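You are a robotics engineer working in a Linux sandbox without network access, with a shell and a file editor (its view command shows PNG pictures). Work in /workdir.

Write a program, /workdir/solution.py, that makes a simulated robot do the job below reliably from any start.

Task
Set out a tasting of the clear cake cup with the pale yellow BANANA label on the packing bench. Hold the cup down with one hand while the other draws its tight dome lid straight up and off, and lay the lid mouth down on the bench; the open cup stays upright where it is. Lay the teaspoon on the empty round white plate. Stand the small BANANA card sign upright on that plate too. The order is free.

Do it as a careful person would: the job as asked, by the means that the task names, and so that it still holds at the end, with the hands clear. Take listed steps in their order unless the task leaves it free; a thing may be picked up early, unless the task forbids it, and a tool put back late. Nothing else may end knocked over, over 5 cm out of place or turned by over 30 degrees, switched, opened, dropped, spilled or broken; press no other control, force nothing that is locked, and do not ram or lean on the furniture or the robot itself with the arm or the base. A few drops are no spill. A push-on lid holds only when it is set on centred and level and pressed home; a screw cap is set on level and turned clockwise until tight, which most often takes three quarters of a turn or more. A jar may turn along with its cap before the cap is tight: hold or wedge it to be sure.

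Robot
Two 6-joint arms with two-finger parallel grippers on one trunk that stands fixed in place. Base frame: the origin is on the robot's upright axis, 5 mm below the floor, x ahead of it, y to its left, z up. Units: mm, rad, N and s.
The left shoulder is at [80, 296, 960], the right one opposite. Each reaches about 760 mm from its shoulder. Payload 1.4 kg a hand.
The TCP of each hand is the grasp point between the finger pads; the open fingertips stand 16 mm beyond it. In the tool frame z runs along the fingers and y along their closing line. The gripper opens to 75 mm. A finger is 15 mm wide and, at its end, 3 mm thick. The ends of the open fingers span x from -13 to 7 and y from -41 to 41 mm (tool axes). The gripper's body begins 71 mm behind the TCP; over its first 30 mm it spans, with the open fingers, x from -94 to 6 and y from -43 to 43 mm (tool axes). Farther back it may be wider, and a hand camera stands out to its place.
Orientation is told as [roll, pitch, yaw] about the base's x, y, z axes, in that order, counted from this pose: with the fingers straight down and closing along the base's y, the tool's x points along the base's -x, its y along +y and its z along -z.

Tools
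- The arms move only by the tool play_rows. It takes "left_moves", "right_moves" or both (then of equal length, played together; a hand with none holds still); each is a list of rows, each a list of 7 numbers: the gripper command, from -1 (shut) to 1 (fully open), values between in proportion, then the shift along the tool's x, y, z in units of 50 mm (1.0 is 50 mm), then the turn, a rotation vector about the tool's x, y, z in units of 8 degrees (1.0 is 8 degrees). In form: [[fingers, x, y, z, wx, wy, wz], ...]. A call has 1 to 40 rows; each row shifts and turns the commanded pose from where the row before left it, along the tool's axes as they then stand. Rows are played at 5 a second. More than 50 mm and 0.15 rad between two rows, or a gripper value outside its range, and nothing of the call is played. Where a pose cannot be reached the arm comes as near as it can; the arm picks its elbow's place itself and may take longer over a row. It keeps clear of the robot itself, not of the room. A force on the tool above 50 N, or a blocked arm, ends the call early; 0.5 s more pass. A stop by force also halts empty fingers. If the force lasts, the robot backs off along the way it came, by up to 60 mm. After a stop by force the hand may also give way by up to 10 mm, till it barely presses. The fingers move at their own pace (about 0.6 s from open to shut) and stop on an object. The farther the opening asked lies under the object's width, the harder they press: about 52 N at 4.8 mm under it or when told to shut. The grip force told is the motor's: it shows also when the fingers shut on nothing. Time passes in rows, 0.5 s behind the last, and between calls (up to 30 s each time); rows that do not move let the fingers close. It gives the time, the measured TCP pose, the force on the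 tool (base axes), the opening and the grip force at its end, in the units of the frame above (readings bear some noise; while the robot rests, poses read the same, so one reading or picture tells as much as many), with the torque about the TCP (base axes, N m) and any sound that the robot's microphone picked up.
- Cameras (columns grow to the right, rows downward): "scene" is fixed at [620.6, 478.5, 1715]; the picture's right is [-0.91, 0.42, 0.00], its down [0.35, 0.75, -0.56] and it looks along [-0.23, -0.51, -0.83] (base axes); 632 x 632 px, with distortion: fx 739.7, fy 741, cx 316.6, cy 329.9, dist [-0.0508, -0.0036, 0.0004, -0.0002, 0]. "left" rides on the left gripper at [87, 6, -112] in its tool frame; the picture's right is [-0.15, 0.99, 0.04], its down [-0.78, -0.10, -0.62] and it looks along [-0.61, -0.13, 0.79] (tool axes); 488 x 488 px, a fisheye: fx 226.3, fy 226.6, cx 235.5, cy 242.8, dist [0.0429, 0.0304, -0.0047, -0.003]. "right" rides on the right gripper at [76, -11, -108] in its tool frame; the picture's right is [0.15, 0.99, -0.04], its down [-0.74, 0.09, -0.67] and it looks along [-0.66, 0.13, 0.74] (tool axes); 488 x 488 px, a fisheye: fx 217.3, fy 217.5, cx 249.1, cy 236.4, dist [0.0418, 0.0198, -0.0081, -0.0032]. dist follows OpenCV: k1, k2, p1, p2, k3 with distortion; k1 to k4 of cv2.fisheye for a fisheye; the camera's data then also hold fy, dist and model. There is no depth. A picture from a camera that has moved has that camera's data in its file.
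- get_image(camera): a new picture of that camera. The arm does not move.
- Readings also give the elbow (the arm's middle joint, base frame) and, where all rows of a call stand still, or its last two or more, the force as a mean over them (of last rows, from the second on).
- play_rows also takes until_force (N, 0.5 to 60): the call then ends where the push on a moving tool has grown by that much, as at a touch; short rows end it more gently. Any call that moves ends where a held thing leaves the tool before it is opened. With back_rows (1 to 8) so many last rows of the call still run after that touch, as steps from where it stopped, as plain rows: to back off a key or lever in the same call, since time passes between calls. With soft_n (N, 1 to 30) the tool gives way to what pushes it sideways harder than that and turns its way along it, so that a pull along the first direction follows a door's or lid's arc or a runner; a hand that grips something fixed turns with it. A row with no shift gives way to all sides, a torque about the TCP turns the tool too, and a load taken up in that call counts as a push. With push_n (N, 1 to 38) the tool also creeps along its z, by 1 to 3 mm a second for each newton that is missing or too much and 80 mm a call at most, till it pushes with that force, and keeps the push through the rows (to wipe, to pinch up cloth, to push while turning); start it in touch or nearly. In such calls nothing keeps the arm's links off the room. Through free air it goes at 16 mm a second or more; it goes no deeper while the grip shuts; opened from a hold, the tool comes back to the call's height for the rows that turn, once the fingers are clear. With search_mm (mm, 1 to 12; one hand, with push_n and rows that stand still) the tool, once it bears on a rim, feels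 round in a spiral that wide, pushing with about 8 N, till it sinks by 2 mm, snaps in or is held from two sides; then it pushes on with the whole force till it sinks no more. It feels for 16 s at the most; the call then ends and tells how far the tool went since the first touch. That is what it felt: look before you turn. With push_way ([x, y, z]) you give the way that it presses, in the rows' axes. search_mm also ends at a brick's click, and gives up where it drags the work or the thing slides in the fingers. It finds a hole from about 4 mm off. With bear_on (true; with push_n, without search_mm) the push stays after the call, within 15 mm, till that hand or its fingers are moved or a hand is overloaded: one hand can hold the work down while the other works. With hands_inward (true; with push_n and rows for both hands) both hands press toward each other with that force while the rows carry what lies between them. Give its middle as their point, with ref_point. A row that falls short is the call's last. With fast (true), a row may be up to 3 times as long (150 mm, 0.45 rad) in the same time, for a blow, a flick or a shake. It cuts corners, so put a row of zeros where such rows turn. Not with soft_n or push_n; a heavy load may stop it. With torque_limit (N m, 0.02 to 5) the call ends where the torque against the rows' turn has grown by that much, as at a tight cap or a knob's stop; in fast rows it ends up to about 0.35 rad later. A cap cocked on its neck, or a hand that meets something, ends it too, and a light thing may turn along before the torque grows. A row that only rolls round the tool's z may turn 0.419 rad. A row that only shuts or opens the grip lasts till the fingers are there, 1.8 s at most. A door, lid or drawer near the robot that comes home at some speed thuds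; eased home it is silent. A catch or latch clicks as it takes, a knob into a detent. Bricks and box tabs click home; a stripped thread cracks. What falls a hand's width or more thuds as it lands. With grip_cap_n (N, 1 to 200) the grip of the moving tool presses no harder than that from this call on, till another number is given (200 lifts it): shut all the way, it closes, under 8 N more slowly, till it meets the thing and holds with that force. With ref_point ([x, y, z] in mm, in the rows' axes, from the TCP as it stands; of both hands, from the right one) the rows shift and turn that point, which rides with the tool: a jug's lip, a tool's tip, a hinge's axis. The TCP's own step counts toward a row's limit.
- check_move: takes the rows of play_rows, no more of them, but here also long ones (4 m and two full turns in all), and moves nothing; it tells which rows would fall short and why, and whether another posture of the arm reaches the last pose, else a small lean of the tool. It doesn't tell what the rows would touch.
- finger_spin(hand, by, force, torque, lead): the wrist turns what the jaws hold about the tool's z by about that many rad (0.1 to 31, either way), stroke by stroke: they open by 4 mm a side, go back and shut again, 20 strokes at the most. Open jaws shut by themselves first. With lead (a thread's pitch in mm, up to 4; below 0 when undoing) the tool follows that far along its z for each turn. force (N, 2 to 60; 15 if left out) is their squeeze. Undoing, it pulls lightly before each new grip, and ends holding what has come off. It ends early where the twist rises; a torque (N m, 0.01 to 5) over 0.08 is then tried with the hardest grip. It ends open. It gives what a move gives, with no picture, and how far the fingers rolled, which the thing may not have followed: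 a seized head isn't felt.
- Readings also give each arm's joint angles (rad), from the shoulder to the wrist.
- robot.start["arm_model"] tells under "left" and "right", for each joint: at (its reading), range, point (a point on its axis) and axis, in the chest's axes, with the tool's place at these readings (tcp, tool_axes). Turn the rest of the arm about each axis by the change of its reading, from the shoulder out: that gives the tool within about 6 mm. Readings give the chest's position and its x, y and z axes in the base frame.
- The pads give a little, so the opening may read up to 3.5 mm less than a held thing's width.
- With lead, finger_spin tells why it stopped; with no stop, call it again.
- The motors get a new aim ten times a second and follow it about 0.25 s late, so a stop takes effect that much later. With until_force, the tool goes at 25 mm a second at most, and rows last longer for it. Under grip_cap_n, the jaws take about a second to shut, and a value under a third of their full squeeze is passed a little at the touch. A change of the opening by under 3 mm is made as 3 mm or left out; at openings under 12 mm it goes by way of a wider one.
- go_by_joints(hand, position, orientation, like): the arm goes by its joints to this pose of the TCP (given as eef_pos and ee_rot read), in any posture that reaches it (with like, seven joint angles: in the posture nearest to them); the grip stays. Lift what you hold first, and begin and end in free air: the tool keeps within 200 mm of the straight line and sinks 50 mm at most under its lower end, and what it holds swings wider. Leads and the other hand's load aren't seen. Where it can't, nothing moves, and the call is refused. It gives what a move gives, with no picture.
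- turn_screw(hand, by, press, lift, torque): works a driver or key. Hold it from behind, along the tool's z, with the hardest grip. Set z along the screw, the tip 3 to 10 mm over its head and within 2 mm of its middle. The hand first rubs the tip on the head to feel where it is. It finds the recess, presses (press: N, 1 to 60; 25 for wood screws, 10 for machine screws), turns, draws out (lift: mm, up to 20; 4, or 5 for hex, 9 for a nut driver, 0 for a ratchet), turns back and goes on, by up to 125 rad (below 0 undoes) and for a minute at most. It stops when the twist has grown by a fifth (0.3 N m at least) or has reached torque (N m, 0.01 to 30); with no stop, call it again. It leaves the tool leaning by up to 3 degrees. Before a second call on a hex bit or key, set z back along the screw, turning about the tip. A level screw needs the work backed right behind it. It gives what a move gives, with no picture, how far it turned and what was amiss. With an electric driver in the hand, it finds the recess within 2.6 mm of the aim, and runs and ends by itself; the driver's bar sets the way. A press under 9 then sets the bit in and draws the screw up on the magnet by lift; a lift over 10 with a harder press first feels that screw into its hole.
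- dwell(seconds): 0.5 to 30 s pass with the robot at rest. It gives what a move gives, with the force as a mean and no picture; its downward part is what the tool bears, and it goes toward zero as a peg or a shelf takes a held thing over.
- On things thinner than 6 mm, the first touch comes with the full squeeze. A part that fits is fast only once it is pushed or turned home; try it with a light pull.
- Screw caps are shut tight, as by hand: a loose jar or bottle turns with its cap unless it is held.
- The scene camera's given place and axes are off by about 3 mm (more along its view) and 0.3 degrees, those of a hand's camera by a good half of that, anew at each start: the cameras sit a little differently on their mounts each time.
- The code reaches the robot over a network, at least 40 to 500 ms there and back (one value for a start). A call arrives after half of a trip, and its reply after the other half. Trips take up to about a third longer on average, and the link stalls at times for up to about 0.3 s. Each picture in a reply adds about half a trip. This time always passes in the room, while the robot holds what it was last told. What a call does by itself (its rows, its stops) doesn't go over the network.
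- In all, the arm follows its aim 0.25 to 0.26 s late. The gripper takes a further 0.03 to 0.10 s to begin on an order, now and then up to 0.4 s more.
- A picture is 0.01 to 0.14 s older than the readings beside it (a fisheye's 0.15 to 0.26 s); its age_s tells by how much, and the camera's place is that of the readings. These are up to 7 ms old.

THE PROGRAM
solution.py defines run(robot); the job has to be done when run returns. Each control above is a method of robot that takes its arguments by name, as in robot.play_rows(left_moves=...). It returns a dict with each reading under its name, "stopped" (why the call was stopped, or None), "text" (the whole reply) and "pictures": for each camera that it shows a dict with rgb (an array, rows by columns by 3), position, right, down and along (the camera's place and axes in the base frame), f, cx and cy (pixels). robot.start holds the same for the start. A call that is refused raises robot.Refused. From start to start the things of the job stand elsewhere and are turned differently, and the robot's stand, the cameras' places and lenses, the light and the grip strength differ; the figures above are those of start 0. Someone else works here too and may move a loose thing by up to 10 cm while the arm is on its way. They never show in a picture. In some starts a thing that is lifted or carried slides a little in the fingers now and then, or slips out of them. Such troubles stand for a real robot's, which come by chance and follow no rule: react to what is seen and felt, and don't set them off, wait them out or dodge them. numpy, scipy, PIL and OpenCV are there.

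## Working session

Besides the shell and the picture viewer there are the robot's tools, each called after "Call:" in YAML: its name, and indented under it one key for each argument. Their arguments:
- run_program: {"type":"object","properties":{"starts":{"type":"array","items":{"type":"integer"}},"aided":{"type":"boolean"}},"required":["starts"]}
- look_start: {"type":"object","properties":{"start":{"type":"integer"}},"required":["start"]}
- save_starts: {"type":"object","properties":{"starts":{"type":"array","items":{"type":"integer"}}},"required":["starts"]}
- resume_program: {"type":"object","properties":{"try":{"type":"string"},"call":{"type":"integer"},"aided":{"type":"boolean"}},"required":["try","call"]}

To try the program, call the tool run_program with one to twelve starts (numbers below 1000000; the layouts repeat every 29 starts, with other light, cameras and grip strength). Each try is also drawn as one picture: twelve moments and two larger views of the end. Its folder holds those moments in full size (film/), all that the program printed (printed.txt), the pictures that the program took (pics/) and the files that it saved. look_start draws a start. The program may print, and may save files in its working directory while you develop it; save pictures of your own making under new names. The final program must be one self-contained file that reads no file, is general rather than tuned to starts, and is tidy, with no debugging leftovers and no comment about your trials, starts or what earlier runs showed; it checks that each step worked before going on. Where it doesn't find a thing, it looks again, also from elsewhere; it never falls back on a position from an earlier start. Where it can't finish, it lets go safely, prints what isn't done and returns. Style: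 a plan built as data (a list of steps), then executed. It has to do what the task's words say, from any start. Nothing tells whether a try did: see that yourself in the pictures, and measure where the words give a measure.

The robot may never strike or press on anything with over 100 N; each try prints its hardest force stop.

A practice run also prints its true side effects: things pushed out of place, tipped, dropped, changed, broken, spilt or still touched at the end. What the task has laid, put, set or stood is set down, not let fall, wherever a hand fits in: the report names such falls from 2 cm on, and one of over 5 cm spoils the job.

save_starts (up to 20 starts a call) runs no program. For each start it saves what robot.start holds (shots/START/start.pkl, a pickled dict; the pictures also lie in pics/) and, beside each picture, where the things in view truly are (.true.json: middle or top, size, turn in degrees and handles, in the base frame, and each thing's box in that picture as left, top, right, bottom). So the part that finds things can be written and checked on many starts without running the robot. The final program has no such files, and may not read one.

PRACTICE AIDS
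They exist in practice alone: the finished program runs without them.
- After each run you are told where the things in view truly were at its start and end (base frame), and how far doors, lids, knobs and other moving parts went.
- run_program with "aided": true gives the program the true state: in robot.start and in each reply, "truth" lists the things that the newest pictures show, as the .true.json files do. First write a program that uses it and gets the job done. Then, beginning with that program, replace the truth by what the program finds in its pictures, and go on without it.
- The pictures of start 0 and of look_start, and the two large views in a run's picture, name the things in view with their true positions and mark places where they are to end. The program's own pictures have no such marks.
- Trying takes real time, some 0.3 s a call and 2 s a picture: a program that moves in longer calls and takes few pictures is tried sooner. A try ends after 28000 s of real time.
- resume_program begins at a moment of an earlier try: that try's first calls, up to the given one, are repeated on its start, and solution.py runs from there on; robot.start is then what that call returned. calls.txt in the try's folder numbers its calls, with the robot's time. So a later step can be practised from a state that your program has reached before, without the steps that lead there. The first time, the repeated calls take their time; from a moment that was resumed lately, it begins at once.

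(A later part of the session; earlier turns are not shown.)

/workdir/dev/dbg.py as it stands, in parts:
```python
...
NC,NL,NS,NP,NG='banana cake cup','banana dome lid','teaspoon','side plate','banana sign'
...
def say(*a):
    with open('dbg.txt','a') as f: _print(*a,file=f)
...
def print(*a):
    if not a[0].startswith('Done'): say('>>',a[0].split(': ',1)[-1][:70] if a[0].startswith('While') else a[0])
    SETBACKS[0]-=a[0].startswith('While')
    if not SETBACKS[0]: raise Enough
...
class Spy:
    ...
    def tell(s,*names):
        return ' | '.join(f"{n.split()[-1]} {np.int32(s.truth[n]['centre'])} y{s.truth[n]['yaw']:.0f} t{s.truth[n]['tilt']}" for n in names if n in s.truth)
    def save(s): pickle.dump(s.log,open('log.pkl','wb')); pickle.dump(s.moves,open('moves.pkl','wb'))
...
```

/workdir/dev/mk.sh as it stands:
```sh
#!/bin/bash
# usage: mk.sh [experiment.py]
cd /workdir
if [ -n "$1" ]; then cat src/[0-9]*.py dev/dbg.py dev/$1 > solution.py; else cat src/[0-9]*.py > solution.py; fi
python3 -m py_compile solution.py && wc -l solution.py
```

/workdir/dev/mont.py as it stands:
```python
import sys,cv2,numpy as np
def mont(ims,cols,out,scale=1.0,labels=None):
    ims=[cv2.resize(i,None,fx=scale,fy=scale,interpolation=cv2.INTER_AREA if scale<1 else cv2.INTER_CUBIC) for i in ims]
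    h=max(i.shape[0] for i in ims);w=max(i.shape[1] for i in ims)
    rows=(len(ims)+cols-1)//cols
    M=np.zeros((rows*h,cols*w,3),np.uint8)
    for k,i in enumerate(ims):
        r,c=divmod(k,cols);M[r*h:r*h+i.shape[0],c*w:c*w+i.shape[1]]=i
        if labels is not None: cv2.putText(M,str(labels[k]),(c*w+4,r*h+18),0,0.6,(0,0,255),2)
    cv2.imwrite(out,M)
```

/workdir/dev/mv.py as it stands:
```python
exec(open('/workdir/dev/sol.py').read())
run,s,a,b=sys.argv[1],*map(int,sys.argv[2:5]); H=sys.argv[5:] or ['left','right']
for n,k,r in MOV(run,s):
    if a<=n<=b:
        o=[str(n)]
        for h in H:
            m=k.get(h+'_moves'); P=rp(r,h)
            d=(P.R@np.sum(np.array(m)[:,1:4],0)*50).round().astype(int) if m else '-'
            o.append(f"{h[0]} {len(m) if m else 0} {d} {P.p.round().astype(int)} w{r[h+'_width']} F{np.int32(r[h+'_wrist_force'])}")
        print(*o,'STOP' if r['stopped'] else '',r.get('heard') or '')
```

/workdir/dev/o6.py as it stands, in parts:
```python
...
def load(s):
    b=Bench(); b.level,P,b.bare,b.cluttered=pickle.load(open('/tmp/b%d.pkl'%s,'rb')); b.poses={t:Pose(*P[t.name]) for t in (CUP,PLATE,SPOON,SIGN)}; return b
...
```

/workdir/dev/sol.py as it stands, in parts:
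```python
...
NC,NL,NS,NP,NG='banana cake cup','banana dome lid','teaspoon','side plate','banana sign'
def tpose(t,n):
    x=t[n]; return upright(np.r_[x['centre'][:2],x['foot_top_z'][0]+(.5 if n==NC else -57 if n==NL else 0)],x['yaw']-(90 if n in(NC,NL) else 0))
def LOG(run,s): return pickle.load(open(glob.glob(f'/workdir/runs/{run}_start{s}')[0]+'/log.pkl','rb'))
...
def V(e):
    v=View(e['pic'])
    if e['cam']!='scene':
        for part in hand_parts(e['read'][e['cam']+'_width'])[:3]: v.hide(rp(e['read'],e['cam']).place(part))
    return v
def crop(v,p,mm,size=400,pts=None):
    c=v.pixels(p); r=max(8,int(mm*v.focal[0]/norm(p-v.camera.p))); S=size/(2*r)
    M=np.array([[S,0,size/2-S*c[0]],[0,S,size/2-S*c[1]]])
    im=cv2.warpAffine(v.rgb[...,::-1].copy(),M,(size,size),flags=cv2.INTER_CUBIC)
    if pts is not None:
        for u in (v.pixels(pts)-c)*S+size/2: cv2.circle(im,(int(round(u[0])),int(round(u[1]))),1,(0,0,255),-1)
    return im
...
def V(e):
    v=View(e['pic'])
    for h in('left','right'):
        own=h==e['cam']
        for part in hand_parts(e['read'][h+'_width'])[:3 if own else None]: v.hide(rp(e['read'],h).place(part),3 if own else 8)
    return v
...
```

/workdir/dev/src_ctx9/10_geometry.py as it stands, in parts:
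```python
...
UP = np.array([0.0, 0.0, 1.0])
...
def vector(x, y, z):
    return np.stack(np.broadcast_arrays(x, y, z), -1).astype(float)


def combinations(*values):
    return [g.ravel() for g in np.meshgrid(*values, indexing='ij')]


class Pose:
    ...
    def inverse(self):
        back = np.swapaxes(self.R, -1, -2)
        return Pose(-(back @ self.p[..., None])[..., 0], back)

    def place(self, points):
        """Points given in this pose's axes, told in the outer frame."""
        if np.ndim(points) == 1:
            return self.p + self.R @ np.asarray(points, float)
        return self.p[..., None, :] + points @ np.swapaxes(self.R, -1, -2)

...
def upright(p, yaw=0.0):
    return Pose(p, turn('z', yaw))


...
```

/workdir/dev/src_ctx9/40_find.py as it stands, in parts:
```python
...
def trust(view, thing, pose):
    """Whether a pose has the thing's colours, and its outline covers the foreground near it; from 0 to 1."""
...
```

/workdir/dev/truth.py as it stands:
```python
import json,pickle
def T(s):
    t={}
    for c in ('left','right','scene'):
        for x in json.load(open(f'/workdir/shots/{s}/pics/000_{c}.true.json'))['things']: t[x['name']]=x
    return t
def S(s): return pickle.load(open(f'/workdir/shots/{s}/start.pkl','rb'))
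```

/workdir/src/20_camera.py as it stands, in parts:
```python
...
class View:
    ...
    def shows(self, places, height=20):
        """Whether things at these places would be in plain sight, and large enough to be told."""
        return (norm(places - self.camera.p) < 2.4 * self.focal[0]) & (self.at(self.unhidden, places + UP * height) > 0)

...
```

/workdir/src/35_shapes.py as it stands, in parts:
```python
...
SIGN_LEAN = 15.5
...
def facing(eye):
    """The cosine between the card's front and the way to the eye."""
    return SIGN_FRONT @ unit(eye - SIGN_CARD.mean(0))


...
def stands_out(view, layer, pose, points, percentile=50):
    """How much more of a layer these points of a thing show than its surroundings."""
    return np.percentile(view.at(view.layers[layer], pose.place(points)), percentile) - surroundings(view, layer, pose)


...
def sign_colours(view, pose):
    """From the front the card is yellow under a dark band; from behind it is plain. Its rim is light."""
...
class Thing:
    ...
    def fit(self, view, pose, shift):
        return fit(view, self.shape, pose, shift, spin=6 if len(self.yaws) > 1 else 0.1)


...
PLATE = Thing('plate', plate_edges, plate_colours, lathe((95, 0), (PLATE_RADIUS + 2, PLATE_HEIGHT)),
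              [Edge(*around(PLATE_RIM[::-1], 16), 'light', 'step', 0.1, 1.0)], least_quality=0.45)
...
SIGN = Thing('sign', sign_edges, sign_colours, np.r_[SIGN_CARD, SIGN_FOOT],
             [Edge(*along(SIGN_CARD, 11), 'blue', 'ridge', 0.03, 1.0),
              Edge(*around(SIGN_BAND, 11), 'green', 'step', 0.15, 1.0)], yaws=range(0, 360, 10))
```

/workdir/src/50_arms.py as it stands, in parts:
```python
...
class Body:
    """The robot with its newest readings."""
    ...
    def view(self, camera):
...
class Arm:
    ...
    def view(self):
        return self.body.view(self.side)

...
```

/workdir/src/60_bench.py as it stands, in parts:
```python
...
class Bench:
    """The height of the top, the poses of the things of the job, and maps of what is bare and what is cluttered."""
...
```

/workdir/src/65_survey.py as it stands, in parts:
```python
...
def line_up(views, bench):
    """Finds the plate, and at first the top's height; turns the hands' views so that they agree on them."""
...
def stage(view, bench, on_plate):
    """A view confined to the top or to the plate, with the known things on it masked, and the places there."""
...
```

Call:
run_program:
  starts: [126,127,128,129,130,131,133,134,136,137]
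  aided: true

```text
start 126: the program ran to its end; ended at 323 s after 219 calls; force stops 0; side effects: none; picture: runs/053_start126/film.png
truly, at the start (base frame, mm): banana cake cup middle [530.0, 148.0, 929.0], turned -81.0 degrees; teaspoon middle [442.0, 79.0, 908.0], turned 84.0 degrees; side plate middle [515.0, -150.0, 911.0], turned -45.0 degrees; banana sign middle [538.0, -318.0, 926.0], turned -108.0 degrees; small banana cake middle [530.0, 148.0, 935.0], turned -53.0 degrees; banana dome lid middle [530.0, 148.0, 976.0], turned -81.0 degrees; cream jug middle [700.0, -248.0, 951.0], turned 178.0 degrees; right bench cupboard door middle [433.0, -496.0, 511.0], turned to 0.0 degrees (shut 0.0, open 108.0)
truly, at the end (base frame, mm): banana cake cup middle [528.0, 144.0, 929.0], turned -83.0 degrees; teaspoon middle [495.0, -119.0, 916.0], turned 2.0 degrees; side plate middle [501.0, -147.0, 911.0], turned -44.0 degrees; banana sign middle [538.0, -318.0, 926.0], turned -108.0 degrees; small banana cake middle [528.0, 143.0, 935.0], turned -54.0 degrees; banana dome lid middle [570.0, -465.0, 919.0], turned -141.0 degrees; cream jug middle [700.0, -248.0, 951.0], turned 178.0 degrees; spare silk sunflower middle [749.0, -389.0, 952.0], turned 92.0 degrees; bud pot middle [746.0, -389.0, 927.0], turned 92.0 degrees; carrot dome lid middle [681.0, -618.0, 976.0], turned -85.0 degrees
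truly, parts that move: right bench cupboard door turns from 0 (shut) to 108 (open) degrees: 0 at the start, 0 to 0 on the way, 0 at the end; microwave door turns from 0 (shut) to 100 (open) degrees: 0 at the start, 0 to 0 on the way, 0 at the end; microwave power dial turns from 0 (shut) to 180 (open) degrees: 180 at the start, 180 to 180 on the way, 180 at the end; microwave timer dial turns from 0 (shut) to 300 (open) degrees: 0 at the start, 0 to 0 on the way, 0 at the end; left bench cupboard door turns from 0 (shut) to 108 (open) degrees: 0 at the start, 0 to 0 on the way, 0 at the end; stand mixer beater turns from 0 (shut) to 180 (open) degrees: 0 at the start, 0 to 0 on the way, 0 at the end

start 127: the program ran to its end; ended at 287 s after 171 calls; force stops 0; side effects: none; picture: runs/053_start127/film.png
truly, at the start (base frame, mm): banana cake cup middle [547.0, 204.0, 930.0], turned -87.0 degrees; teaspoon middle [413.0, 108.0, 909.0], turned 101.0 degrees; side plate middle [475.0, -241.0, 912.0], turned -102.0 degrees; banana sign middle [550.0, -412.0, 926.0], turned -176.0 degrees; small banana cake middle [547.0, 204.0, 936.0], turned -59.0 degrees; banana dome lid middle [547.0, 204.0, 976.0], turned -87.0 degrees; cream jug middle [655.0, -145.0, 952.0], turned -171.0 degrees; right bench cupboard door middle [436.0, -453.0, 512.0], turned to 0.0 degrees (shut 0.0, open 108.0); left bench cupboard door middle [411.0, 113.0, 512.0], turned to 0.0 degrees (shut 0.0, open 108.0); bud pot middle [747.0, -342.0, 928.0], turned 93.0 degrees; spare silk sunflower middle [750.0, -341.0, 952.0], turned 92.0 degrees
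truly, at the end (base frame, mm): banana cake cup middle [548.0, 205.0, 930.0], turned -88.0 degrees; teaspoon middle [487.0, -205.0, 918.0], turned 2.0 degrees; side plate middle [475.0, -241.0, 912.0], turned -102.0 degrees; banana sign middle [477.0, -254.0, 932.0], turned 180.0 degrees; small banana cake middle [549.0, 206.0, 936.0], turned -60.0 degrees; cream jug middle [655.0, -145.0, 952.0], turned -171.0 degrees; spare silk sunflower middle [750.0, -341.0, 952.0], turned 92.0 degrees; bud pot middle [747.0, -342.0, 928.0], turned 93.0 degrees; banana dome lid middle [640.0, 50.0, 920.0], turned -48.0 degrees; microwave door middle [804.0, 253.0, 1043.0], turned to 0.0 degrees (shut 0.0, open 100.0)
truly, parts that move: right bench cupboard door turns from 0 (shut) to 108 (open) degrees: 0 at the start, 0 to 0 on the way, 0 at the end; left bench cupboard door turns from 0 (shut) to 108 (open) degrees: 0 at the start, 0 to 0 on the way, 0 at the end; microwave door turns from 0 (shut) to 100 (open) degrees: 0 at the start, 0 to 0 on the way, 0 at the end; microwave power dial turns from 0 (shut) to 180 (open) degrees: 180 at the start, 180 to 180 on the way, 180 at the end; microwave timer dial turns from 0 (shut) to 300 (open) degrees: 0 at the start, 0 to 0 on the way, 0 at the end; microwave turntable turns from 0 (shut) to 90 (open) degrees: 0 at the start, 0 to 0 on the way, 0 at the end; stand mixer beater turns from 0 (shut) to 180 (open) degrees: 0 at the start, 0 to 0 on the way, 0 at the end

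start 128: the program ran to its end; ended at 446 s after 225 calls; force stops 0; side effects: none; picture: runs/053_start128/film.png
truly, at the start (base frame, mm): banana cake cup middle [556.0, 232.0, 930.0], turned -80.0 degrees; teaspoon middle [531.0, 78.0, 909.0], turned 152.0 degrees; side plate middle [443.0, -65.0, 912.0], turned 60.0 degrees; banana sign middle [351.0, -303.0, 927.0], turned -129.0 degrees; banana dome lid middle [556.0, 232.0, 977.0], turned -80.0 degrees; small banana cake middle [556.0, 232.0, 937.0], turned -52.0 degrees; carrot dome lid middle [589.0, -586.0, 977.0], turned -129.0 degrees; small carrot cake middle [589.0, -586.0, 937.0], turned 158.0 degrees; carrot cake cup middle [589.0, -586.0, 930.0], turned -129.0 degrees
truly, at the end (base frame, mm): banana cake cup middle [553.0, 235.0, 930.0], turned -81.0 degrees; teaspoon middle [450.0, -32.0, 918.0], turned 175.0 degrees; side plate middle [443.0, -65.0, 912.0], turned 60.0 degrees; banana sign middle [443.0, -80.0, 934.0], turned 179.0 degrees; small banana cake middle [553.0, 235.0, 937.0], turned -52.0 degrees; spare silk sunflower middle [675.0, -310.0, 953.0], turned 83.0 degrees; banana dome lid middle [564.0, 108.0, 921.0], turned -111.0 degrees; bud pot middle [672.0, -311.0, 928.0], turned 83.0 degrees; carrot dome lid middle [589.0, -586.0, 977.0], turned -129.0 degrees; small carrot cake middle [589.0, -586.0, 937.0], turned 158.0 degrees; carrot cake cup middle [589.0, -586.0, 930.0], turned -129.0 degrees; cream jug middle [667.0, -158.0, 952.0], turned -150.0 degrees
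truly, parts that move: microwave power dial turns from 0 (shut) to 180 (open) degrees: 180 at the start, 180 to 180 on the way, 180 at the end; microwave timer dial turns from 0 (shut) to 300 (open) degrees: 0 at the start, 0 to 0 on the way, 0 at the end; microwave door turns from 0 (shut) to 100 (open) degrees: 0 at the start, 0 to 0 on the way, 0 at the end; stand mixer beater turns from 0 (shut) to 180 (open) degrees: 0 at the start, 0 to 0 on the way, 0 at the end; microwave turntable turns from 0 (shut) to 90 (open) degrees: 0 at the start, 0 to 0 on the way, 0 at the end; cake turntable turns from 0 (shut) to 360 (open) degrees: 0 at the start, 0 to 0 on the way, 0 at the end; right bench cupboard door turns from 0 (shut) to 108 (open) degrees: 0 at the start, 0 to 0 on the way, 0 at the end

start 129: the program ran to its end; ended at 310 s after 230 calls; force stops 0; side effects: none; picture: runs/053_start129/film.png
truly, at the start (base frame, mm): banana cake cup middle [560.0, 272.0, 924.0], turned -111.0 degrees; teaspoon middle [461.0, 116.0, 904.0], turned 17.0 degrees; side plate middle [473.0, -97.0, 906.0], turned -9.0 degrees; banana sign middle [446.0, -258.0, 922.0], turned 129.0 degrees; banana dome lid middle [560.0, 272.0, 971.0], turned -111.0 degrees; small banana cake middle [560.0, 272.0, 931.0], turned -83.0 degrees; carrot dome lid middle [600.0, -546.0, 971.0], turned -57.0 degrees; small carrot cake middle [600.0, -546.0, 931.0], turned -130.0 degrees; carrot cake cup middle [600.0, -546.0, 924.0], turned -57.0 degrees
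truly, at the end (base frame, mm): banana cake cup middle [544.0, 262.0, 924.0], turned -92.0 degrees; teaspoon middle [470.0, -63.0, 912.0], turned 1.0 degrees; side plate middle [473.0, -97.0, 906.0], turned -9.0 degrees; banana sign middle [471.0, -118.0, 928.0], turned 180.0 degrees; small banana cake middle [544.0, 263.0, 931.0], turned -65.0 degrees; spare silk sunflower middle [679.0, -298.0, 947.0], turned 84.0 degrees; carrot dome lid middle [600.0, -546.0, 971.0], turned -57.0 degrees; banana dome lid middle [546.0, 97.0, 915.0], turned -132.0 degrees; bud pot middle [677.0, -298.0, 922.0], turned 84.0 degrees; small carrot cake middle [600.0, -546.0, 931.0], turned -130.0 degrees; carrot cake cup middle [600.0, -546.0, 924.0], turned -57.0 degrees; cream jug middle [679.0, -136.0, 946.0], turned -162.0 degrees
truly, parts that move: microwave power dial turns from 0 (shut) to 180 (open) degrees: 180 at the start, 180 to 180 on the way, 180 at the end; microwave timer dial turns from 0 (shut) to 300 (open) degrees: 0 at the start, 0 to 0 on the way, 0 at the end; microwave door turns from 0 (shut) to 100 (open) degrees: 0 at the start, 0 to 0 on the way, 0 at the end; left bench cupboard door turns from 0 (shut) to 108 (open) degrees: 0 at the start, 0 to 0 on the way, 0 at the end; stand mixer beater turns from 0 (shut) to 180 (open) degrees: 0 at the start, 0 to 0 on the way, 0 at the end; right bench cupboard door turns from 0 (shut) to 108 (open) degrees: 0 at the start, 0 to 0 on the way, 0 at the end

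start 130: the program ran to its end; ended at 334 s after 211 calls; force stops 0; side effects: cup banana was moved or tipped; picture: runs/053_start130/film.png
truly, at the start (base frame, mm): banana cake cup middle [626.0, 349.0, 931.0], turned -108.0 degrees; teaspoon middle [573.0, 223.0, 910.0], turned -176.0 degrees; side plate middle [591.0, 19.0, 913.0], turned 95.0 degrees; banana sign middle [554.0, -268.0, 928.0], turned -118.0 degrees; right bench cupboard door middle [492.0, -317.0, 513.0], turned to 0.0 degrees (shut 0.0, open 108.0); spare silk sunflower middle [812.0, -222.0, 954.0], turned 89.0 degrees; bud pot middle [809.0, -222.0, 929.0], turned 90.0 degrees; small banana cake middle [626.0, 349.0, 937.0], turned -80.0 degrees; carrot cake cup middle [774.0, -501.0, 931.0], turned -39.0 degrees; banana dome lid middle [626.0, 349.0, 978.0], turned -108.0 degrees; small carrot cake middle [774.0, -501.0, 937.0], turned -112.0 degrees; carrot dome lid middle [774.0, -501.0, 978.0], turned -39.0 degrees
truly, at the end (base frame, mm): banana cake cup middle [591.0, 317.0, 931.0], turned -108.0 degrees; teaspoon middle [599.0, 48.0, 918.0], turned 172.0 degrees; side plate middle [591.0, 19.0, 913.0], turned 95.0 degrees; banana sign middle [605.0, 8.0, 935.0], turned -179.0 degrees; small banana cake middle [590.0, 316.0, 937.0], turned -80.0 degrees; banana dome lid middle [560.0, 189.0, 921.0], turned -38.0 degrees
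truly, parts that move: right bench cupboard door turns from 0 (shut) to 108 (open) degrees: 0 at the start, 0 to 0 on the way, 0 at the end; microwave power dial turns from 0 (shut) to 180 (open) degrees: 180 at the start, 180 to 180 on the way, 180 at the end; microwave timer dial turns from 0 (shut) to 300 (open) degrees: 0 at the start, 0 to 0 on the way, 0 at the end; microwave door turns from 0 (shut) to 100 (open) degrees: 0 at the start, 0 to 0 on the way, 0 at the end; left bench cupboard door turns from 0 (shut) to 108 (open) degrees: 0 at the start, 0 to 0 on the way, 0 at the end; microwave turntable turns from 0 (shut) to 90 (open) degrees: 0 at the start, 0 to 0 on the way, 0 at the end

start 131: the program ran to its end; ended at 341 s after 217 calls; force stops 0; side effects: none; picture: runs/053_start131/film.png
truly, at the start (base frame, mm): banana cake cup middle [560.0, 266.0, 938.0], turned -67.0 degrees; teaspoon middle [619.0, 184.0, 917.0], turned 7.0 degrees; side plate middle [548.0, -105.0, 920.0], turned 100.0 degrees; banana sign middle [449.0, -288.0, 934.0], turned -49.0 degrees; small banana cake middle [560.0, 266.0, 944.0], turned -39.0 degrees; banana dome lid middle [560.0, 266.0, 985.0], turned -67.0 degrees; left bench cupboard door middle [430.0, 193.0, 520.0], turned to 0.0 degrees (shut 0.0, open 108.0); right bench cupboard door middle [464.0, -373.0, 520.0], turned to 0.0 degrees (shut 0.0, open 108.0)
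truly, at the end (base frame, mm): banana cake cup middle [546.0, 240.0, 938.0], turned -66.0 degrees; teaspoon middle [559.0, -76.0, 925.0], turned -34.0 degrees; side plate middle [546.0, -100.0, 920.0], turned 101.0 degrees; banana sign middle [541.0, -123.0, 940.0], turned -19.0 degrees; small banana cake middle [546.0, 241.0, 944.0], turned -36.0 degrees; banana dome lid middle [556.0, 94.0, 928.0], turned -82.0 degrees; spare silk sunflower middle [777.0, -256.0, 961.0], turned 93.0 degrees; carrot dome lid middle [782.0, -428.0, 985.0], turned -48.0 degrees; bud pot middle [774.0, -256.0, 936.0], turned 93.0 degrees
truly, parts that move: left bench cupboard door turns from 0 (shut) to 108 (open) degrees: 0 at the start, 0 to 0 on the way, 0 at the end; right bench cupboard door turns from 0 (shut) to 108 (open) degrees: 0 at the start, 0 to 0 on the way, 0 at the end; microwave power dial turns from 0 (shut) to 180 (open) degrees: 180 at the start, 180 to 180 on the way, 180 at the end; microwave timer dial turns from 0 (shut) to 300 (open) degrees: 0 at the start, 0 to 0 on the way, 0 at the end; microwave door turns from 0 (shut) to 100 (open) degrees: 0 at the start, 0 to 0 on the way, 0 at the end; stand mixer beater turns from 0 (shut) to 180 (open) degrees: 0 at the start, 0 to 0 on the way, 0 at the end

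start 133: the program ran to its end; ended at 480 s after 330 calls; force stops 0; side effects: none; picture: runs/053_start133/film.png
truly, at the start (base frame, mm): banana cake cup middle [495.0, 225.0, 931.0], turned -92.0 degrees; teaspoon middle [493.0, 90.0, 910.0], turned 16.0 degrees; side plate middle [490.0, -83.0, 913.0], turned 6.0 degrees; banana sign middle [516.0, -277.0, 927.0], turned 9.0 degrees; banana dome lid middle [495.0, 225.0, 978.0], turned -92.0 degrees; small banana cake middle [495.0, 225.0, 937.0], turned -64.0 degrees; right bench cupboard door middle [434.0, -402.0, 513.0], turned to 0.0 degrees (shut 0.0, open 108.0); spare silk sunflower middle [740.0, -270.0, 954.0], turned 96.0 degrees; bud pot middle [738.0, -270.0, 929.0], turned 96.0 degrees
truly, at the end (base frame, mm): banana cake cup middle [467.0, 209.0, 931.0], turned -91.0 degrees; teaspoon middle [485.0, -48.0, 919.0], turned -4.0 degrees; side plate middle [490.0, -83.0, 913.0], turned 6.0 degrees; banana sign middle [516.0, -277.0, 927.0], turned 9.0 degrees; small banana cake middle [467.0, 210.0, 937.0], turned -61.0 degrees; microwave door middle [755.0, 326.0, 1044.0], turned to 0.0 degrees (shut 0.0, open 100.0); microwave timer dial middle [753.0, 95.0, 1000.0], turned to 0.0 degrees (shut 0.0, open 300.0); glass of glaze middle [664.0, 12.0, 946.0], turned 140.0 degrees; microwave power dial middle [753.0, 95.0, 1098.0], turned to 180.0 degrees (shut 0.0, open 180.0); cream jug middle [700.0, -105.0, 953.0], turned -148.0 degrees; spare silk sunflower middle [740.0, -270.0, 954.0], turned 96.0 degrees; carrot dome lid middle [700.0, -528.0, 978.0], turned -111.0 degrees; microwave turntable middle [921.0, 336.0, 952.0], turned to 0.0 degrees (shut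 0.0, open 90.0); bud pot middle [738.0, -270.0, 929.0], turned 96.0 degrees; small carrot cake middle [700.0, -528.0, 937.0], turned 176.0 degrees; carrot cake cup middle [700.0, -528.0, 931.0], turned -111.0 degrees
truly, parts that move: right bench cupboard door turns from 0 (shut) to 108 (open) degrees: 0 at the start, 0 to 0 on the way, 0 at the end; microwave door turns from 0 (shut) to 100 (open) degrees: 0 at the start, 0 to 0 on the way, 0 at the end; microwave power dial turns from 0 (shut) to 180 (open) degrees: 180 at the start, 180 to 180 on the way, 180 at the end; microwave timer dial turns from 0 (shut) to 300 (open) degrees: 0 at the start, 0 to 0 on the way, 0 at the end; left bench cupboard door turns from 0 (shut) to 108 (open) degrees: 0 at the start, 0 to 0 on the way, 0 at the end; microwave turntable turns from 0 (shut) to 90 (open) degrees: 0 at the start, 0 to 0 on the way, 0 at the end

start 134: the program ran to its end; ended at 349 s after 208 calls; force stops 0; side effects: none; picture: runs/053_start134/film.png
truly, at the start (base frame, mm): banana cake cup middle [567.0, 274.0, 937.0], turned -103.0 degrees; teaspoon middle [525.0, 103.0, 916.0], turned -50.0 degrees; side plate middle [530.0, -65.0, 919.0], turned 76.0 degrees; banana sign middle [555.0, -336.0, 933.0], turned -175.0 degrees; small banana cake middle [567.0, 274.0, 943.0], turned -75.0 degrees; banana dome lid middle [567.0, 274.0, 984.0], turned -103.0 degrees; right bench cupboard door middle [437.0, -391.0, 519.0], turned to 0.0 degrees (shut 0.0, open 108.0); left bench cupboard door middle [440.0, 176.0, 519.0], turned to 0.0 degrees (shut 0.0, open 108.0)
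truly, at the end (base frame, mm): banana cake cup middle [557.0, 265.0, 937.0], turned -94.0 degrees; teaspoon middle [537.0, -30.0, 923.0], turned -9.0 degrees; side plate middle [533.0, -59.0, 919.0], turned 77.0 degrees; banana sign middle [517.0, -70.0, 939.0], turned 162.0 degrees; small banana cake middle [556.0, 266.0, 943.0], turned -63.0 degrees; banana dome lid middle [474.0, 118.0, 927.0], turned -101.0 degrees; spare silk sunflower middle [757.0, -294.0, 960.0], turned 90.0 degrees; bud pot middle [754.0, -295.0, 935.0], turned 90.0 degrees
truly, parts that move: right bench cupboard door turns from 0 (shut) to 108 (open) degrees: 0 at the start, 0 to 0 on the way, 0 at the end; left bench cupboard door turns from 0 (shut) to 108 (open) degrees: 0 at the start, 0 to 0 on the way, 0 at the end; microwave power dial turns from 0 (shut) to 180 (open) degrees: 180 at the start, 180 to 180 on the way, 180 at the end; microwave timer dial turns from 0 (shut) to 300 (open) degrees: 0 at the start, 0 to 0 on the way, 0 at the end; microwave door turns from 0 (shut) to 100 (open) degrees: 0 at the start, 0 to 0 on the way, 0 at the end

start 136: the program ran to its end; ended at 244 s after 174 calls; force stops 0; side effects: none; picture: runs/053_start136/film.png
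truly, at the start (base frame, mm): banana cake cup middle [561.0, 320.0, 925.0], turned -103.0 degrees; teaspoon middle [582.0, 103.0, 904.0], turned -165.0 degrees; side plate middle [468.0, -44.0, 907.0], turned 95.0 degrees; banana sign middle [410.0, -278.0, 922.0], turned 48.0 degrees; banana dome lid middle [561.0, 320.0, 972.0], turned -103.0 degrees; small banana cake middle [561.0, 320.0, 931.0], turned -75.0 degrees
truly, at the end (base frame, mm): banana cake cup middle [566.0, 318.0, 925.0], turned -106.0 degrees; teaspoon middle [478.0, -14.0, 910.0], turned 165.0 degrees; side plate middle [474.0, -42.0, 907.0], turned 101.0 degrees; banana sign middle [495.0, -57.0, 928.0], turned 5.0 degrees; small banana cake middle [565.0, 317.0, 931.0], turned -78.0 degrees; banana dome lid middle [609.0, 167.0, 915.0], turned -62.0 degrees; spare silk sunflower middle [705.0, -268.0, 948.0], turned 84.0 degrees; carrot dome lid middle [687.0, -499.0, 972.0], turned -147.0 degrees; bud pot middle [702.0, -268.0, 923.0], turned 85.0 degrees; small carrot cake middle [687.0, -499.0, 931.0], turned 140.0 degrees; carrot cake cup middle [687.0, -499.0, 925.0], turned -147.0 degrees
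truly, parts that move: microwave power dial turns from 0 (shut) to 180 (open) degrees: 180 at the start, 180 to 180 on the way, 180 at the end; microwave timer dial turns from 0 (shut) to 300 (open) degrees: 0 at the start, 0 to 0 on the way, 0 at the end; microwave door turns from 0 (shut) to 100 (open) degrees: 0 at the start, 0 to 0 on the way, 0 at the end; microwave turntable turns from 0 (shut) to 90 (open) degrees: 0 at the start, 0 to 0 on the way, 0 at the end; right bench cupboard door turns from 0 (shut) to 108 (open) degrees: 0 at the start, 0 to 0 on the way, 0 at the end

start 137: the program ran to its end; ended at 273 s after 195 calls; force stops 0; side effects: none; picture: runs/053_start137/film.png
truly, at the start (base frame, mm): banana cake cup middle [526.0, 153.0, 936.0], turned -84.0 degrees; teaspoon middle [449.0, 46.0, 915.0], turned -19.0 degrees; side plate middle [506.0, -169.0, 918.0], turned -86.0 degrees; banana sign middle [524.0, -355.0, 934.0], turned 58.0 degrees; small banana cake middle [526.0, 153.0, 942.0], turned -56.0 degrees; banana dome lid middle [526.0, 153.0, 983.0], turned -84.0 degrees; cream jug middle [669.0, -212.0, 958.0], turned -125.0 degrees; right bench cupboard door middle [394.0, -472.0, 518.0], turned to 0.0 degrees (shut 0.0, open 108.0); bud pot middle [712.0, -381.0, 934.0], turned 89.0 degrees; spare silk sunflower middle [715.0, -380.0, 959.0], turned 89.0 degrees; left bench cupboard door middle [405.0, 95.0, 518.0], turned to 0.0 degrees (shut 0.0, open 108.0)
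truly, at the end (base frame, mm): banana cake cup middle [535.0, 137.0, 936.0], turned -75.0 degrees; teaspoon middle [508.0, -144.0, 921.0], turned 5.0 degrees; side plate middle [507.0, -168.0, 918.0], turned -86.0 degrees; banana sign middle [514.0, -194.0, 940.0], turned 3.0 degrees; small banana cake middle [535.0, 138.0, 942.0], turned -48.0 degrees; cream jug middle [669.0, -212.0, 958.0], turned -125.0 degrees; spare silk sunflower middle [715.0, -380.0, 959.0], turned 89.0 degrees; banana dome lid middle [466.0, 19.0, 926.0], turned -99.0 degrees; bud pot middle [712.0, -381.0, 934.0], turned 89.0 degrees; carrot dome lid middle [694.0, -548.0, 983.0], turned -131.0 degrees; small carrot cake middle [694.0, -548.0, 942.0], turned 156.0 degrees; carrot cake cup middle [694.0, -548.0, 936.0], turned -131.0 degrees
truly, parts that move: right bench cupboard door turns from 0 (shut) to 108 (open) degrees: 0 at the start, 0 to 0 on the way, 0 at the end; left bench cupboard door turns from 0 (shut) to 108 (open) degrees: 0 at the start, 0 to 0 on the way, 0 at the end; microwave door turns from 0 (shut) to 100 (open) degrees: 0 at the start, 0 to 0 on the way, 0 at the end; microwave power dial turns from 0 (shut) to 180 (open) degrees: 180 at the start, 180 to 180 on the way, 180 at the end; microwave timer dial turns from 0 (shut) to 300 (open) degrees: 0 at the start, 0 to 0 on the way, 0 at the end; microwave turntable turns from 0 (shut) to 90 (open) degrees: 0 at the start, 0 to 0 on the way, 0 at the end; cake turntable turns from 0 (shut) to 360 (open) degrees: -0 at the start, -0 to -0 on the way, -0 at the end; stand mixer beater turns from 0 (shut) to 180 (open) degrees: 0 at the start, 0 to 0 on the way, 0 at the end
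```

```bash
cd /workdir && python3 dev/r.py
```

```text
126[10]: S11{sign -1,9 y178}; T11 spoon r c35 d55; rel w5.5 t5; S57{sign -1,5 y-175}; O60 l c0 s0 t-0 (0,0); L3.0 P11.0/0 w 69.4 54.3 pop 123; (-2,-4); S150{sign -1,9 y178}; T150 sign r c30 d54; >> the sign is not where it was.; S161{sign -1,4 y-177}; T161 sign r c27 d54; >> the sign is not where it was.; S176{sign -1,4 y-176}; T176 sign r c27 d54; >> the sign is not where it was.; S190{sign -1,8 y179}; T190 sign r c30 d54; >> the sign is not where it was.; S202{sign -1,4 y-176}; T202 sign r c27 d54; >> the sign is not where it was.; S219{sign 0,11 y179}; >> NOT done: stand the sign on the plate.; END (-2,-4) 0,0,18,0,0
127[11]: T11 spoon r c16 d65; rel w6.6 t26; O56 l c12 s0 t0 (0,0); L3.0 P2.5/0 w 73.1 54.6 pop 105; (1,1); T133 sign r c12 d57; rel w2.1 t3; END (1,1) 0,0,28,0,0
128[12]: ?sign0.14; S11{sign 2,-5 y-177}; T11 spoon l c16 d65; >> the teaspoon is not where it was.; ?sign0.22; S25{sign 4,0 y-178}; T25 spoon l c39 d65; rel w5.0 t45; ?sign0.2; S69{sign 4,-1 y-178}; O71 l c5 s0 t0 (0,0); L3.0 P9.0/0 w 73.5 54.1 pop 137; (-3,3); ?sign0.25; S163{sign 3,-4 y-177}; ?sign0.24; ?sign0.21; T190 sign r c11 d74; rel w2.2 t1; END (-3,3) 0,0,18,0,0
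129[13]: ?cup0.15; S11{spoon -12,-24 y-3}; T11 spoon r c11 d60; rel w5.5 t4; O95 l c41 s18 t15 (-19,-8); L3.0 P7.0/0 w 69.7 54.5 pop 150; (-16,-10); T179 sign r c9 d69; !194 None; rel w2.5 t4; END (-16,-10) 0,0,18,0,0
130[14]: ?sign0.19; T11 spoon l c37 d55; rel w23.7 t23; O85 r c77 s23 t3 (-37,-35); L10.5 P7.5/0 w 0.0 54.2 pop 130; (-35,-32); T162 sign r c30 d50; rel w2.3 t3; END (-35,-32) 0,0,13,0,0
131[15]: T11 spoon l c143 d49; rel w1.9 t88; O84 l c31 s16 t3 (-16,-1); !128 None; L4.8 P4.0/1 w 63.6 54.0 pop 131; (-14,-26); T165 sign r c58 d48; rel w2.2 t3; ?sign0.28; END (-14,-26) 0,0,18,0,0
133[17]: T11 spoon l c21 d55; >> something is in the way of the left hand.; T34 spoon r c25 d55; rel w2.4 t89; O93 l c10 s0 t0 (0,0); L3.0 P5.5/0 w 68.3 54.5 pop 148; (-5,-10); !153 thud; >> a move was stopped: stopped in row 13 (right hand): the h; ?lid0; >> the fingers find no hold on the lid.; ?lid0; >> the fingers find no hold on the lid.; ?lid0; >> the fingers find no hold on the lid.; ?lid0; >> the lid is not where it was.; ENOUGH
134[18]: T11 spoon l c20 d55; !28 None; >> a move was stopped: stopped in row 6 (left hand): the hel; rel w0.0 t13; T40 spoon l c20 d55; rel w5.3 t2; O108 l c44 s25 t9 (-22,-6); !132 None; L3.0 P5.5/0 w 63.5 54.2 pop 144; (-10,-9); T171 sign r c11 d61; rel w2.2 t3; ?spoon0.08; END (-10,-9) 0,0,18,0,0
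136[20]: T11 spoon l c16 d55; rel w2.5 t88; O71 r c52 s0 t0 (0,0); L9.5 P6.5/0 w 0.0 53.9 pop 110; (5,-2); S137{sign -15,-23 y0}; T137 sign r c31 d57; rel w2.5 t1; END (5,-2) 0,0,5,0,0
137[21]: T11 spoon r c24 d60; >> the teaspoon is not where it was.; T25 spoon r c50 d65; rel w2.3 t92; O84 l c0 s0 t0 (0,0); L3.0 P6.5/0 w 68.0 54.3 pop 129; (9,-16); T160 sign r c29 d57; rel w2.5 t1; END (9,-16) 0,0,18,0,0
```

```bash
cd /workdir && cat > dev/m3.py <<'E'
# sign crops + both-way scores in a survey
exec(open('/workdir/dev/sol.py').read())
ims=[]
for a in eval(sys.argv[1]):
    L=LOG(*a[:2]); k=[i for i,e in enumerate(L) if e['cam']=='scene' and e['tag']=='survey' and e['n']>=a[2]][0]; es=L[k:k+3]; views=[V(e) for e in es]; t=es[2]['truth']
    bench=Bench(); line_up(views,bench); T=tpose(t,NG); T=upright((*(T.p-tpose(t,NP).p+bench.poses[PLATE].p)[:2],bench.level),T.yaw)
    for v in views:
        s=stage(v,bench,False)[0]; o=[]
        for y in(0,180):
            r=SIGN.fit(s,T@upright((0,0,0),y),7); P=r.pose
            def field(*h):
                x,z=combinations(np.arange(-36,37,8),h); return vector(x,(z-49)*np.tan(np.radians(SIGN_LEAN)),z)
            o.append('q%.2f c%.2f tr%.2f f%.2f yel%.2f body%.2f band%.2f'%(r.quality,sign_colours(s,P),trust(s,SIGN,P),facing(P.inverse().place(s.camera.p)),stands_out(s,'warm',P,field(8,16,24,32),65),stands_out(s,'green',P,field(8,16,24,32),65),stands_out(s,'green',P,field(39,43),30)))
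        print(a[1],bool(s.shows(T.p)),' | '.join(o)); ims.append(crop(v,T.p+25*UP,80,300))
mont(ims,6,'/workdir/dev/z.png')
E
python3 dev/m3.py "[('053',126,0),('053',128,0)]"; python3 dev/mv.py 053 130 62 86 left | cut -c1-100; grep -E "nudge|open" runs/053_start130/dbg.txt;  python3 dev/mv.py 053 133 147 154 right | cut -c1-100; grep lay runs/053_start133/dbg.txt
```

```text
126 True q0.53 c0.62 tr0.62 f0.33 yel0.10 body0.07 band-0.40 | q0.39 c1.00 tr1.00 f0.04 yel-0.14 body0.21 band0.25
126 False q0.35 c0.56 tr0.34 f0.62 yel0.10 body0.04 band-0.50 | q0.26 c1.00 tr0.58 f-0.47 yel0.09 body0.07 band-0.12
126 True q0.59 c0.53 tr0.50 f0.82 yel0.09 body-0.11 band-0.77 | q0.36 c1.00 tr0.94 f-0.44 yel0.07 body-0.11 band-0.26
128 True q0.41 c1.00 tr0.94 f0.41 yel0.19 body0.05 band-0.72 | q0.37 c1.00 tr1.00 f-0.02 yel-0.04 body0.16 band0.23
128 False q0.17 c1.00 tr1.00 f0.51 yel0.18 body0.06 band-0.60 | q0.09 c0.35 tr0.27 f-0.50 yel0.18 body0.02 band0.07
128 False q0.29 c0.50 tr0.45 f0.35 yel0.15 body-0.03 band-0.30 | q0.13 c0.93 tr0.40 f0.15 yel-0.00 body-0.04 band-0.15
62 l 0 - [ 382  331 1131] w74.8 F[ 2 -1  1]  
63 l 0 - [ 382  331 1131] w74.8 F[2 0 2]  
65 l 0 - [ 382  331 1131] w74.8 F[2 0 3]  
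66 l 8 [214   0  -8] [ 580  372 1049] w74.8 F[0 0 2]  
67 l 1 [ 2  0 -8] [ 583  373 1040] w74.8 F[0 0 3]  
69 l 6 [ 38 -19 -42] [619 352 996] w74.8 F[-2  0  0]  
70 l 1 [2 0 3] [623 353 998] w74.8 F[-8 -2 -3]  
72 l 2 [  3  -4 -12] [628 351 993] w74.8 F[0 0 2]  
73 l 1 [-2 -2 -5] [626 350 985] w74.8 F[-5 -2  1]  
74 l 1 [0 0 1] [625 349 985] w74.8 F[-1  0  1]  
75 l 1 [0 1 1] [625 348 986] w74.8 F[ 0 -1  0]  
76 l 1 [0 1 1] [625 349 986] w74.8 F[-1  0  0]  
77 l 2 [0 0 0] [627 347 988] w66.8 F[-5 -1  0]  
78 l 2 [ 0  0 -8] [628 348 990] w63.0 F[0 0 3]  
79 l 2 [0 0 0] [630 347 994] w54.4 F[0 0 3]  
80 l 2 [0 0 6] [630 347 994] w54.4 F[-2 -2  0]  
81 l 6 [-16 -16  -1] [617 337 994] w54.4 F[5 1 1]  
82 l 2 [-3 -5  0] [614 332 994] w54.4 F[3 0 1]  
83 l 2 [0 0 0] [614 331 994] w75.0 F[4 2 2]  
84 l 10 [-32  22  75] [ 574  349 1045] w75.0 F[ 0 -1 -3]  
86 l 0 - [ 574  349 1045] w75.0 F[ 0 -1 -1]  
nudge 65 cup [626 349 931] y-108 t0
open 85 right cost 77 s23 t3 hold 57/4 pinch dn 20 cup [589 314 931] y-110 t0
147 r 2 [0 1 5] [ 490  227 1011] w54.5 F[ 1  2 -2]  
148 r 2 [0 1 5] [ 491  228 1014] w54.5 F[0 0 0] STOP pop
149 r 12 [ 2 -5 41] [ 490  226 1066] w54.5 F[ -8 -11  -5]  
150 r 0 - [ 490  226 1066] w54.5 F[-5 -7  0]  
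151 r 0 - [ 490  226 1066] w54.5 F[-4 -7 -2]  
153 r 0 - [ 492  225 1084] w44.8 F[0 0 2] STOP thud
154 r 0 - [ 492  226 1086] w44.8 F[-1  0  0]  
```

View /workdir/dev/z.png

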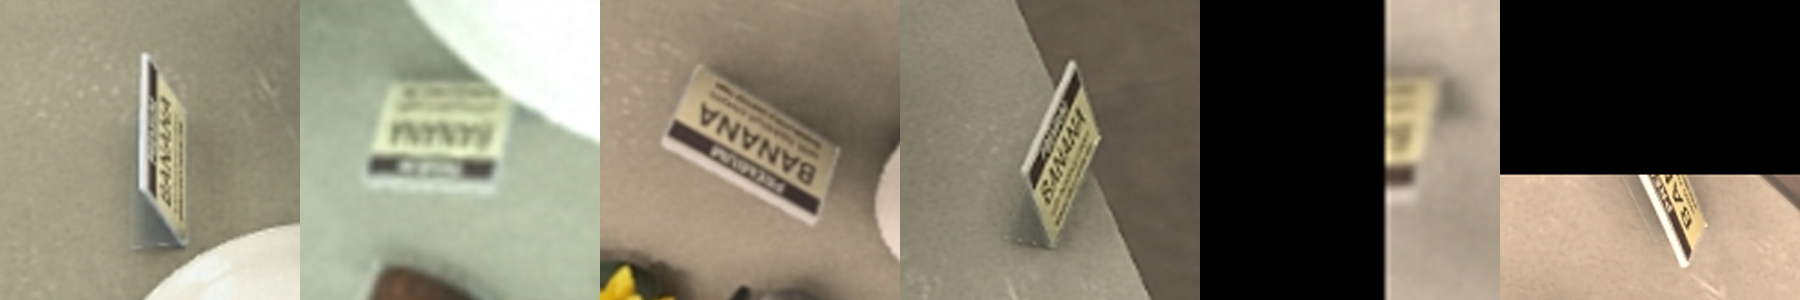

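```bash
cd /workdir && python3 dev/mv.py 053 133 147 154 left | cut -c1-100; grep open runs/053_start133/dbg.txt | head -1; cat > dev/p3.py <<'E'

def run(robot):
    spy=Spy(robot); body=Body(spy)
    for c in('scene','left','right'): body.view(c)
    say(spy.tell(NL,NC)); spy.save()
E
bash dev/mk.sh p3.py
```

```text
147 l 2 [ 0  0 -1] [499 264 951] w72.9 F[0 3 0]  
148 l 2 [ 0  0 -1] [501 266 950] w68.3 F[0 0 0] STOP pop
149 l 12 [-6 -4 22] [493 260 968] w68.3 F[-6 -2 -1]  
150 l 2 [0 0 0] [493 260 968] w75.1 F[1 0 0]  
151 l 9 [ 0 70 70] [493 263 971] w75.1 F[ 0 -1 -1]  
153 l 18 [-151   94  109] [ 420  298 1072] w75.1 F[0 0 0] STOP thud
154 l 6 [-44  29  56] [ 381  330 1128] w75.1 F[5 2 4]  
open 93 left cost 10 s0 t0 hold -84/46 pinch dn 14 cup [495 225 931] y-92 t0
1670 solution.py
```

Call:
resume_program:
  try: "053_start133"
  call: 151
  aided: true

```text
start 133: the program ran to its end; ended at 235 s after 3 calls; force stops 0; side effects: cup banana/cap is still touched; picture: runs/054_start133/film.png
truly, at the start (base frame, mm): banana cake cup middle [495.0, 225.0, 931.0], turned -92.0 degrees; teaspoon middle [493.0, 90.0, 910.0], turned 16.0 degrees; side plate middle [490.0, -83.0, 913.0], turned 6.0 degrees; banana sign middle [516.0, -277.0, 927.0], turned 9.0 degrees; banana dome lid middle [495.0, 225.0, 978.0], turned -92.0 degrees; small banana cake middle [495.0, 225.0, 937.0], turned -64.0 degrees; right bench cupboard door middle [434.0, -402.0, 513.0], turned to 0.0 degrees (shut 0.0, open 108.0); spare silk sunflower middle [740.0, -270.0, 954.0], turned 96.0 degrees; bud pot middle [738.0, -270.0, 929.0], turned 96.0 degrees
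truly, at the end (base frame, mm): banana cake cup middle [490.0, 215.0, 931.0], turned -89.0 degrees; teaspoon middle [485.0, -48.0, 919.0], turned -4.0 degrees; side plate middle [490.0, -83.0, 913.0], turned 6.0 degrees; banana sign middle [516.0, -277.0, 927.0], turned 9.0 degrees; banana dome lid middle [490.0, 228.0, 1036.0], turned -93.0 degrees; small banana cake middle [490.0, 216.0, 937.0], turned -59.0 degrees; microwave door middle [755.0, 326.0, 1044.0], turned to 0.0 degrees (shut 0.0, open 100.0); microwave power dial middle [753.0, 95.0, 1098.0], turned to 180.0 degrees (shut 0.0, open 180.0); microwave timer dial middle [753.0, 95.0, 1000.0], turned to 0.0 degrees (shut 0.0, open 300.0); glass of glaze middle [664.0, 12.0, 946.0], turned 140.0 degrees; cream jug middle [700.0, -105.0, 953.0], turned -148.0 degrees; microwave turntable middle [921.0, 336.0, 952.0], turned to 0.0 degrees (shut 0.0, open 90.0)
truly, parts that move: right bench cupboard door turns from 0 (shut) to 108 (open) degrees: 0 at the start, 0 to 0 on the way, 0 at the end; microwave door turns from 0 (shut) to 100 (open) degrees: 0 at the start, 0 to 0 on the way, 0 at the end; microwave power dial turns from 0 (shut) to 180 (open) degrees: 180 at the start, 180 to 180 on the way, 180 at the end; microwave timer dial turns from 0 (shut) to 300 (open) degrees: 0 at the start, 0 to 0 on the way, 0 at the end; left bench cupboard door turns from 0 (shut) to 108 (open) degrees: 0 at the start, 0 to 0 on the way, 0 at the end; stand mixer beater turns from 0 (shut) to 180 (open) degrees: 0 at the start, 0 to 0 on the way, 0 at the end; microwave turntable turns from 0 (shut) to 90 (open) degrees: 0 at the start, 0 to 0 on the way, 0 at the end
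```

```bash
cd /workdir && cat > dev/v3.py <<'E'
exec(open('/workdir/dev/sol.py').read())
d=sorted(glob.glob('/workdir/runs/*'))[-1]; L=pickle.load(open(d+'/log.pkl','rb')); print(open(d+'/dbg.txt').read()[-1500:])
mont([crop(V(e),tpose(e['truth'],NC).p+100*UP,200,488) if e['cam']=='scene' else e['pic']['rgb'][...,::-1].copy() for e in L[:6]],3,'/workdir/dev/z.png')
E
python3 dev/v3.py
```

```text
lid [ 490  228 1036] y-93 t4 | cup [490 215 931] y-89 t0
```

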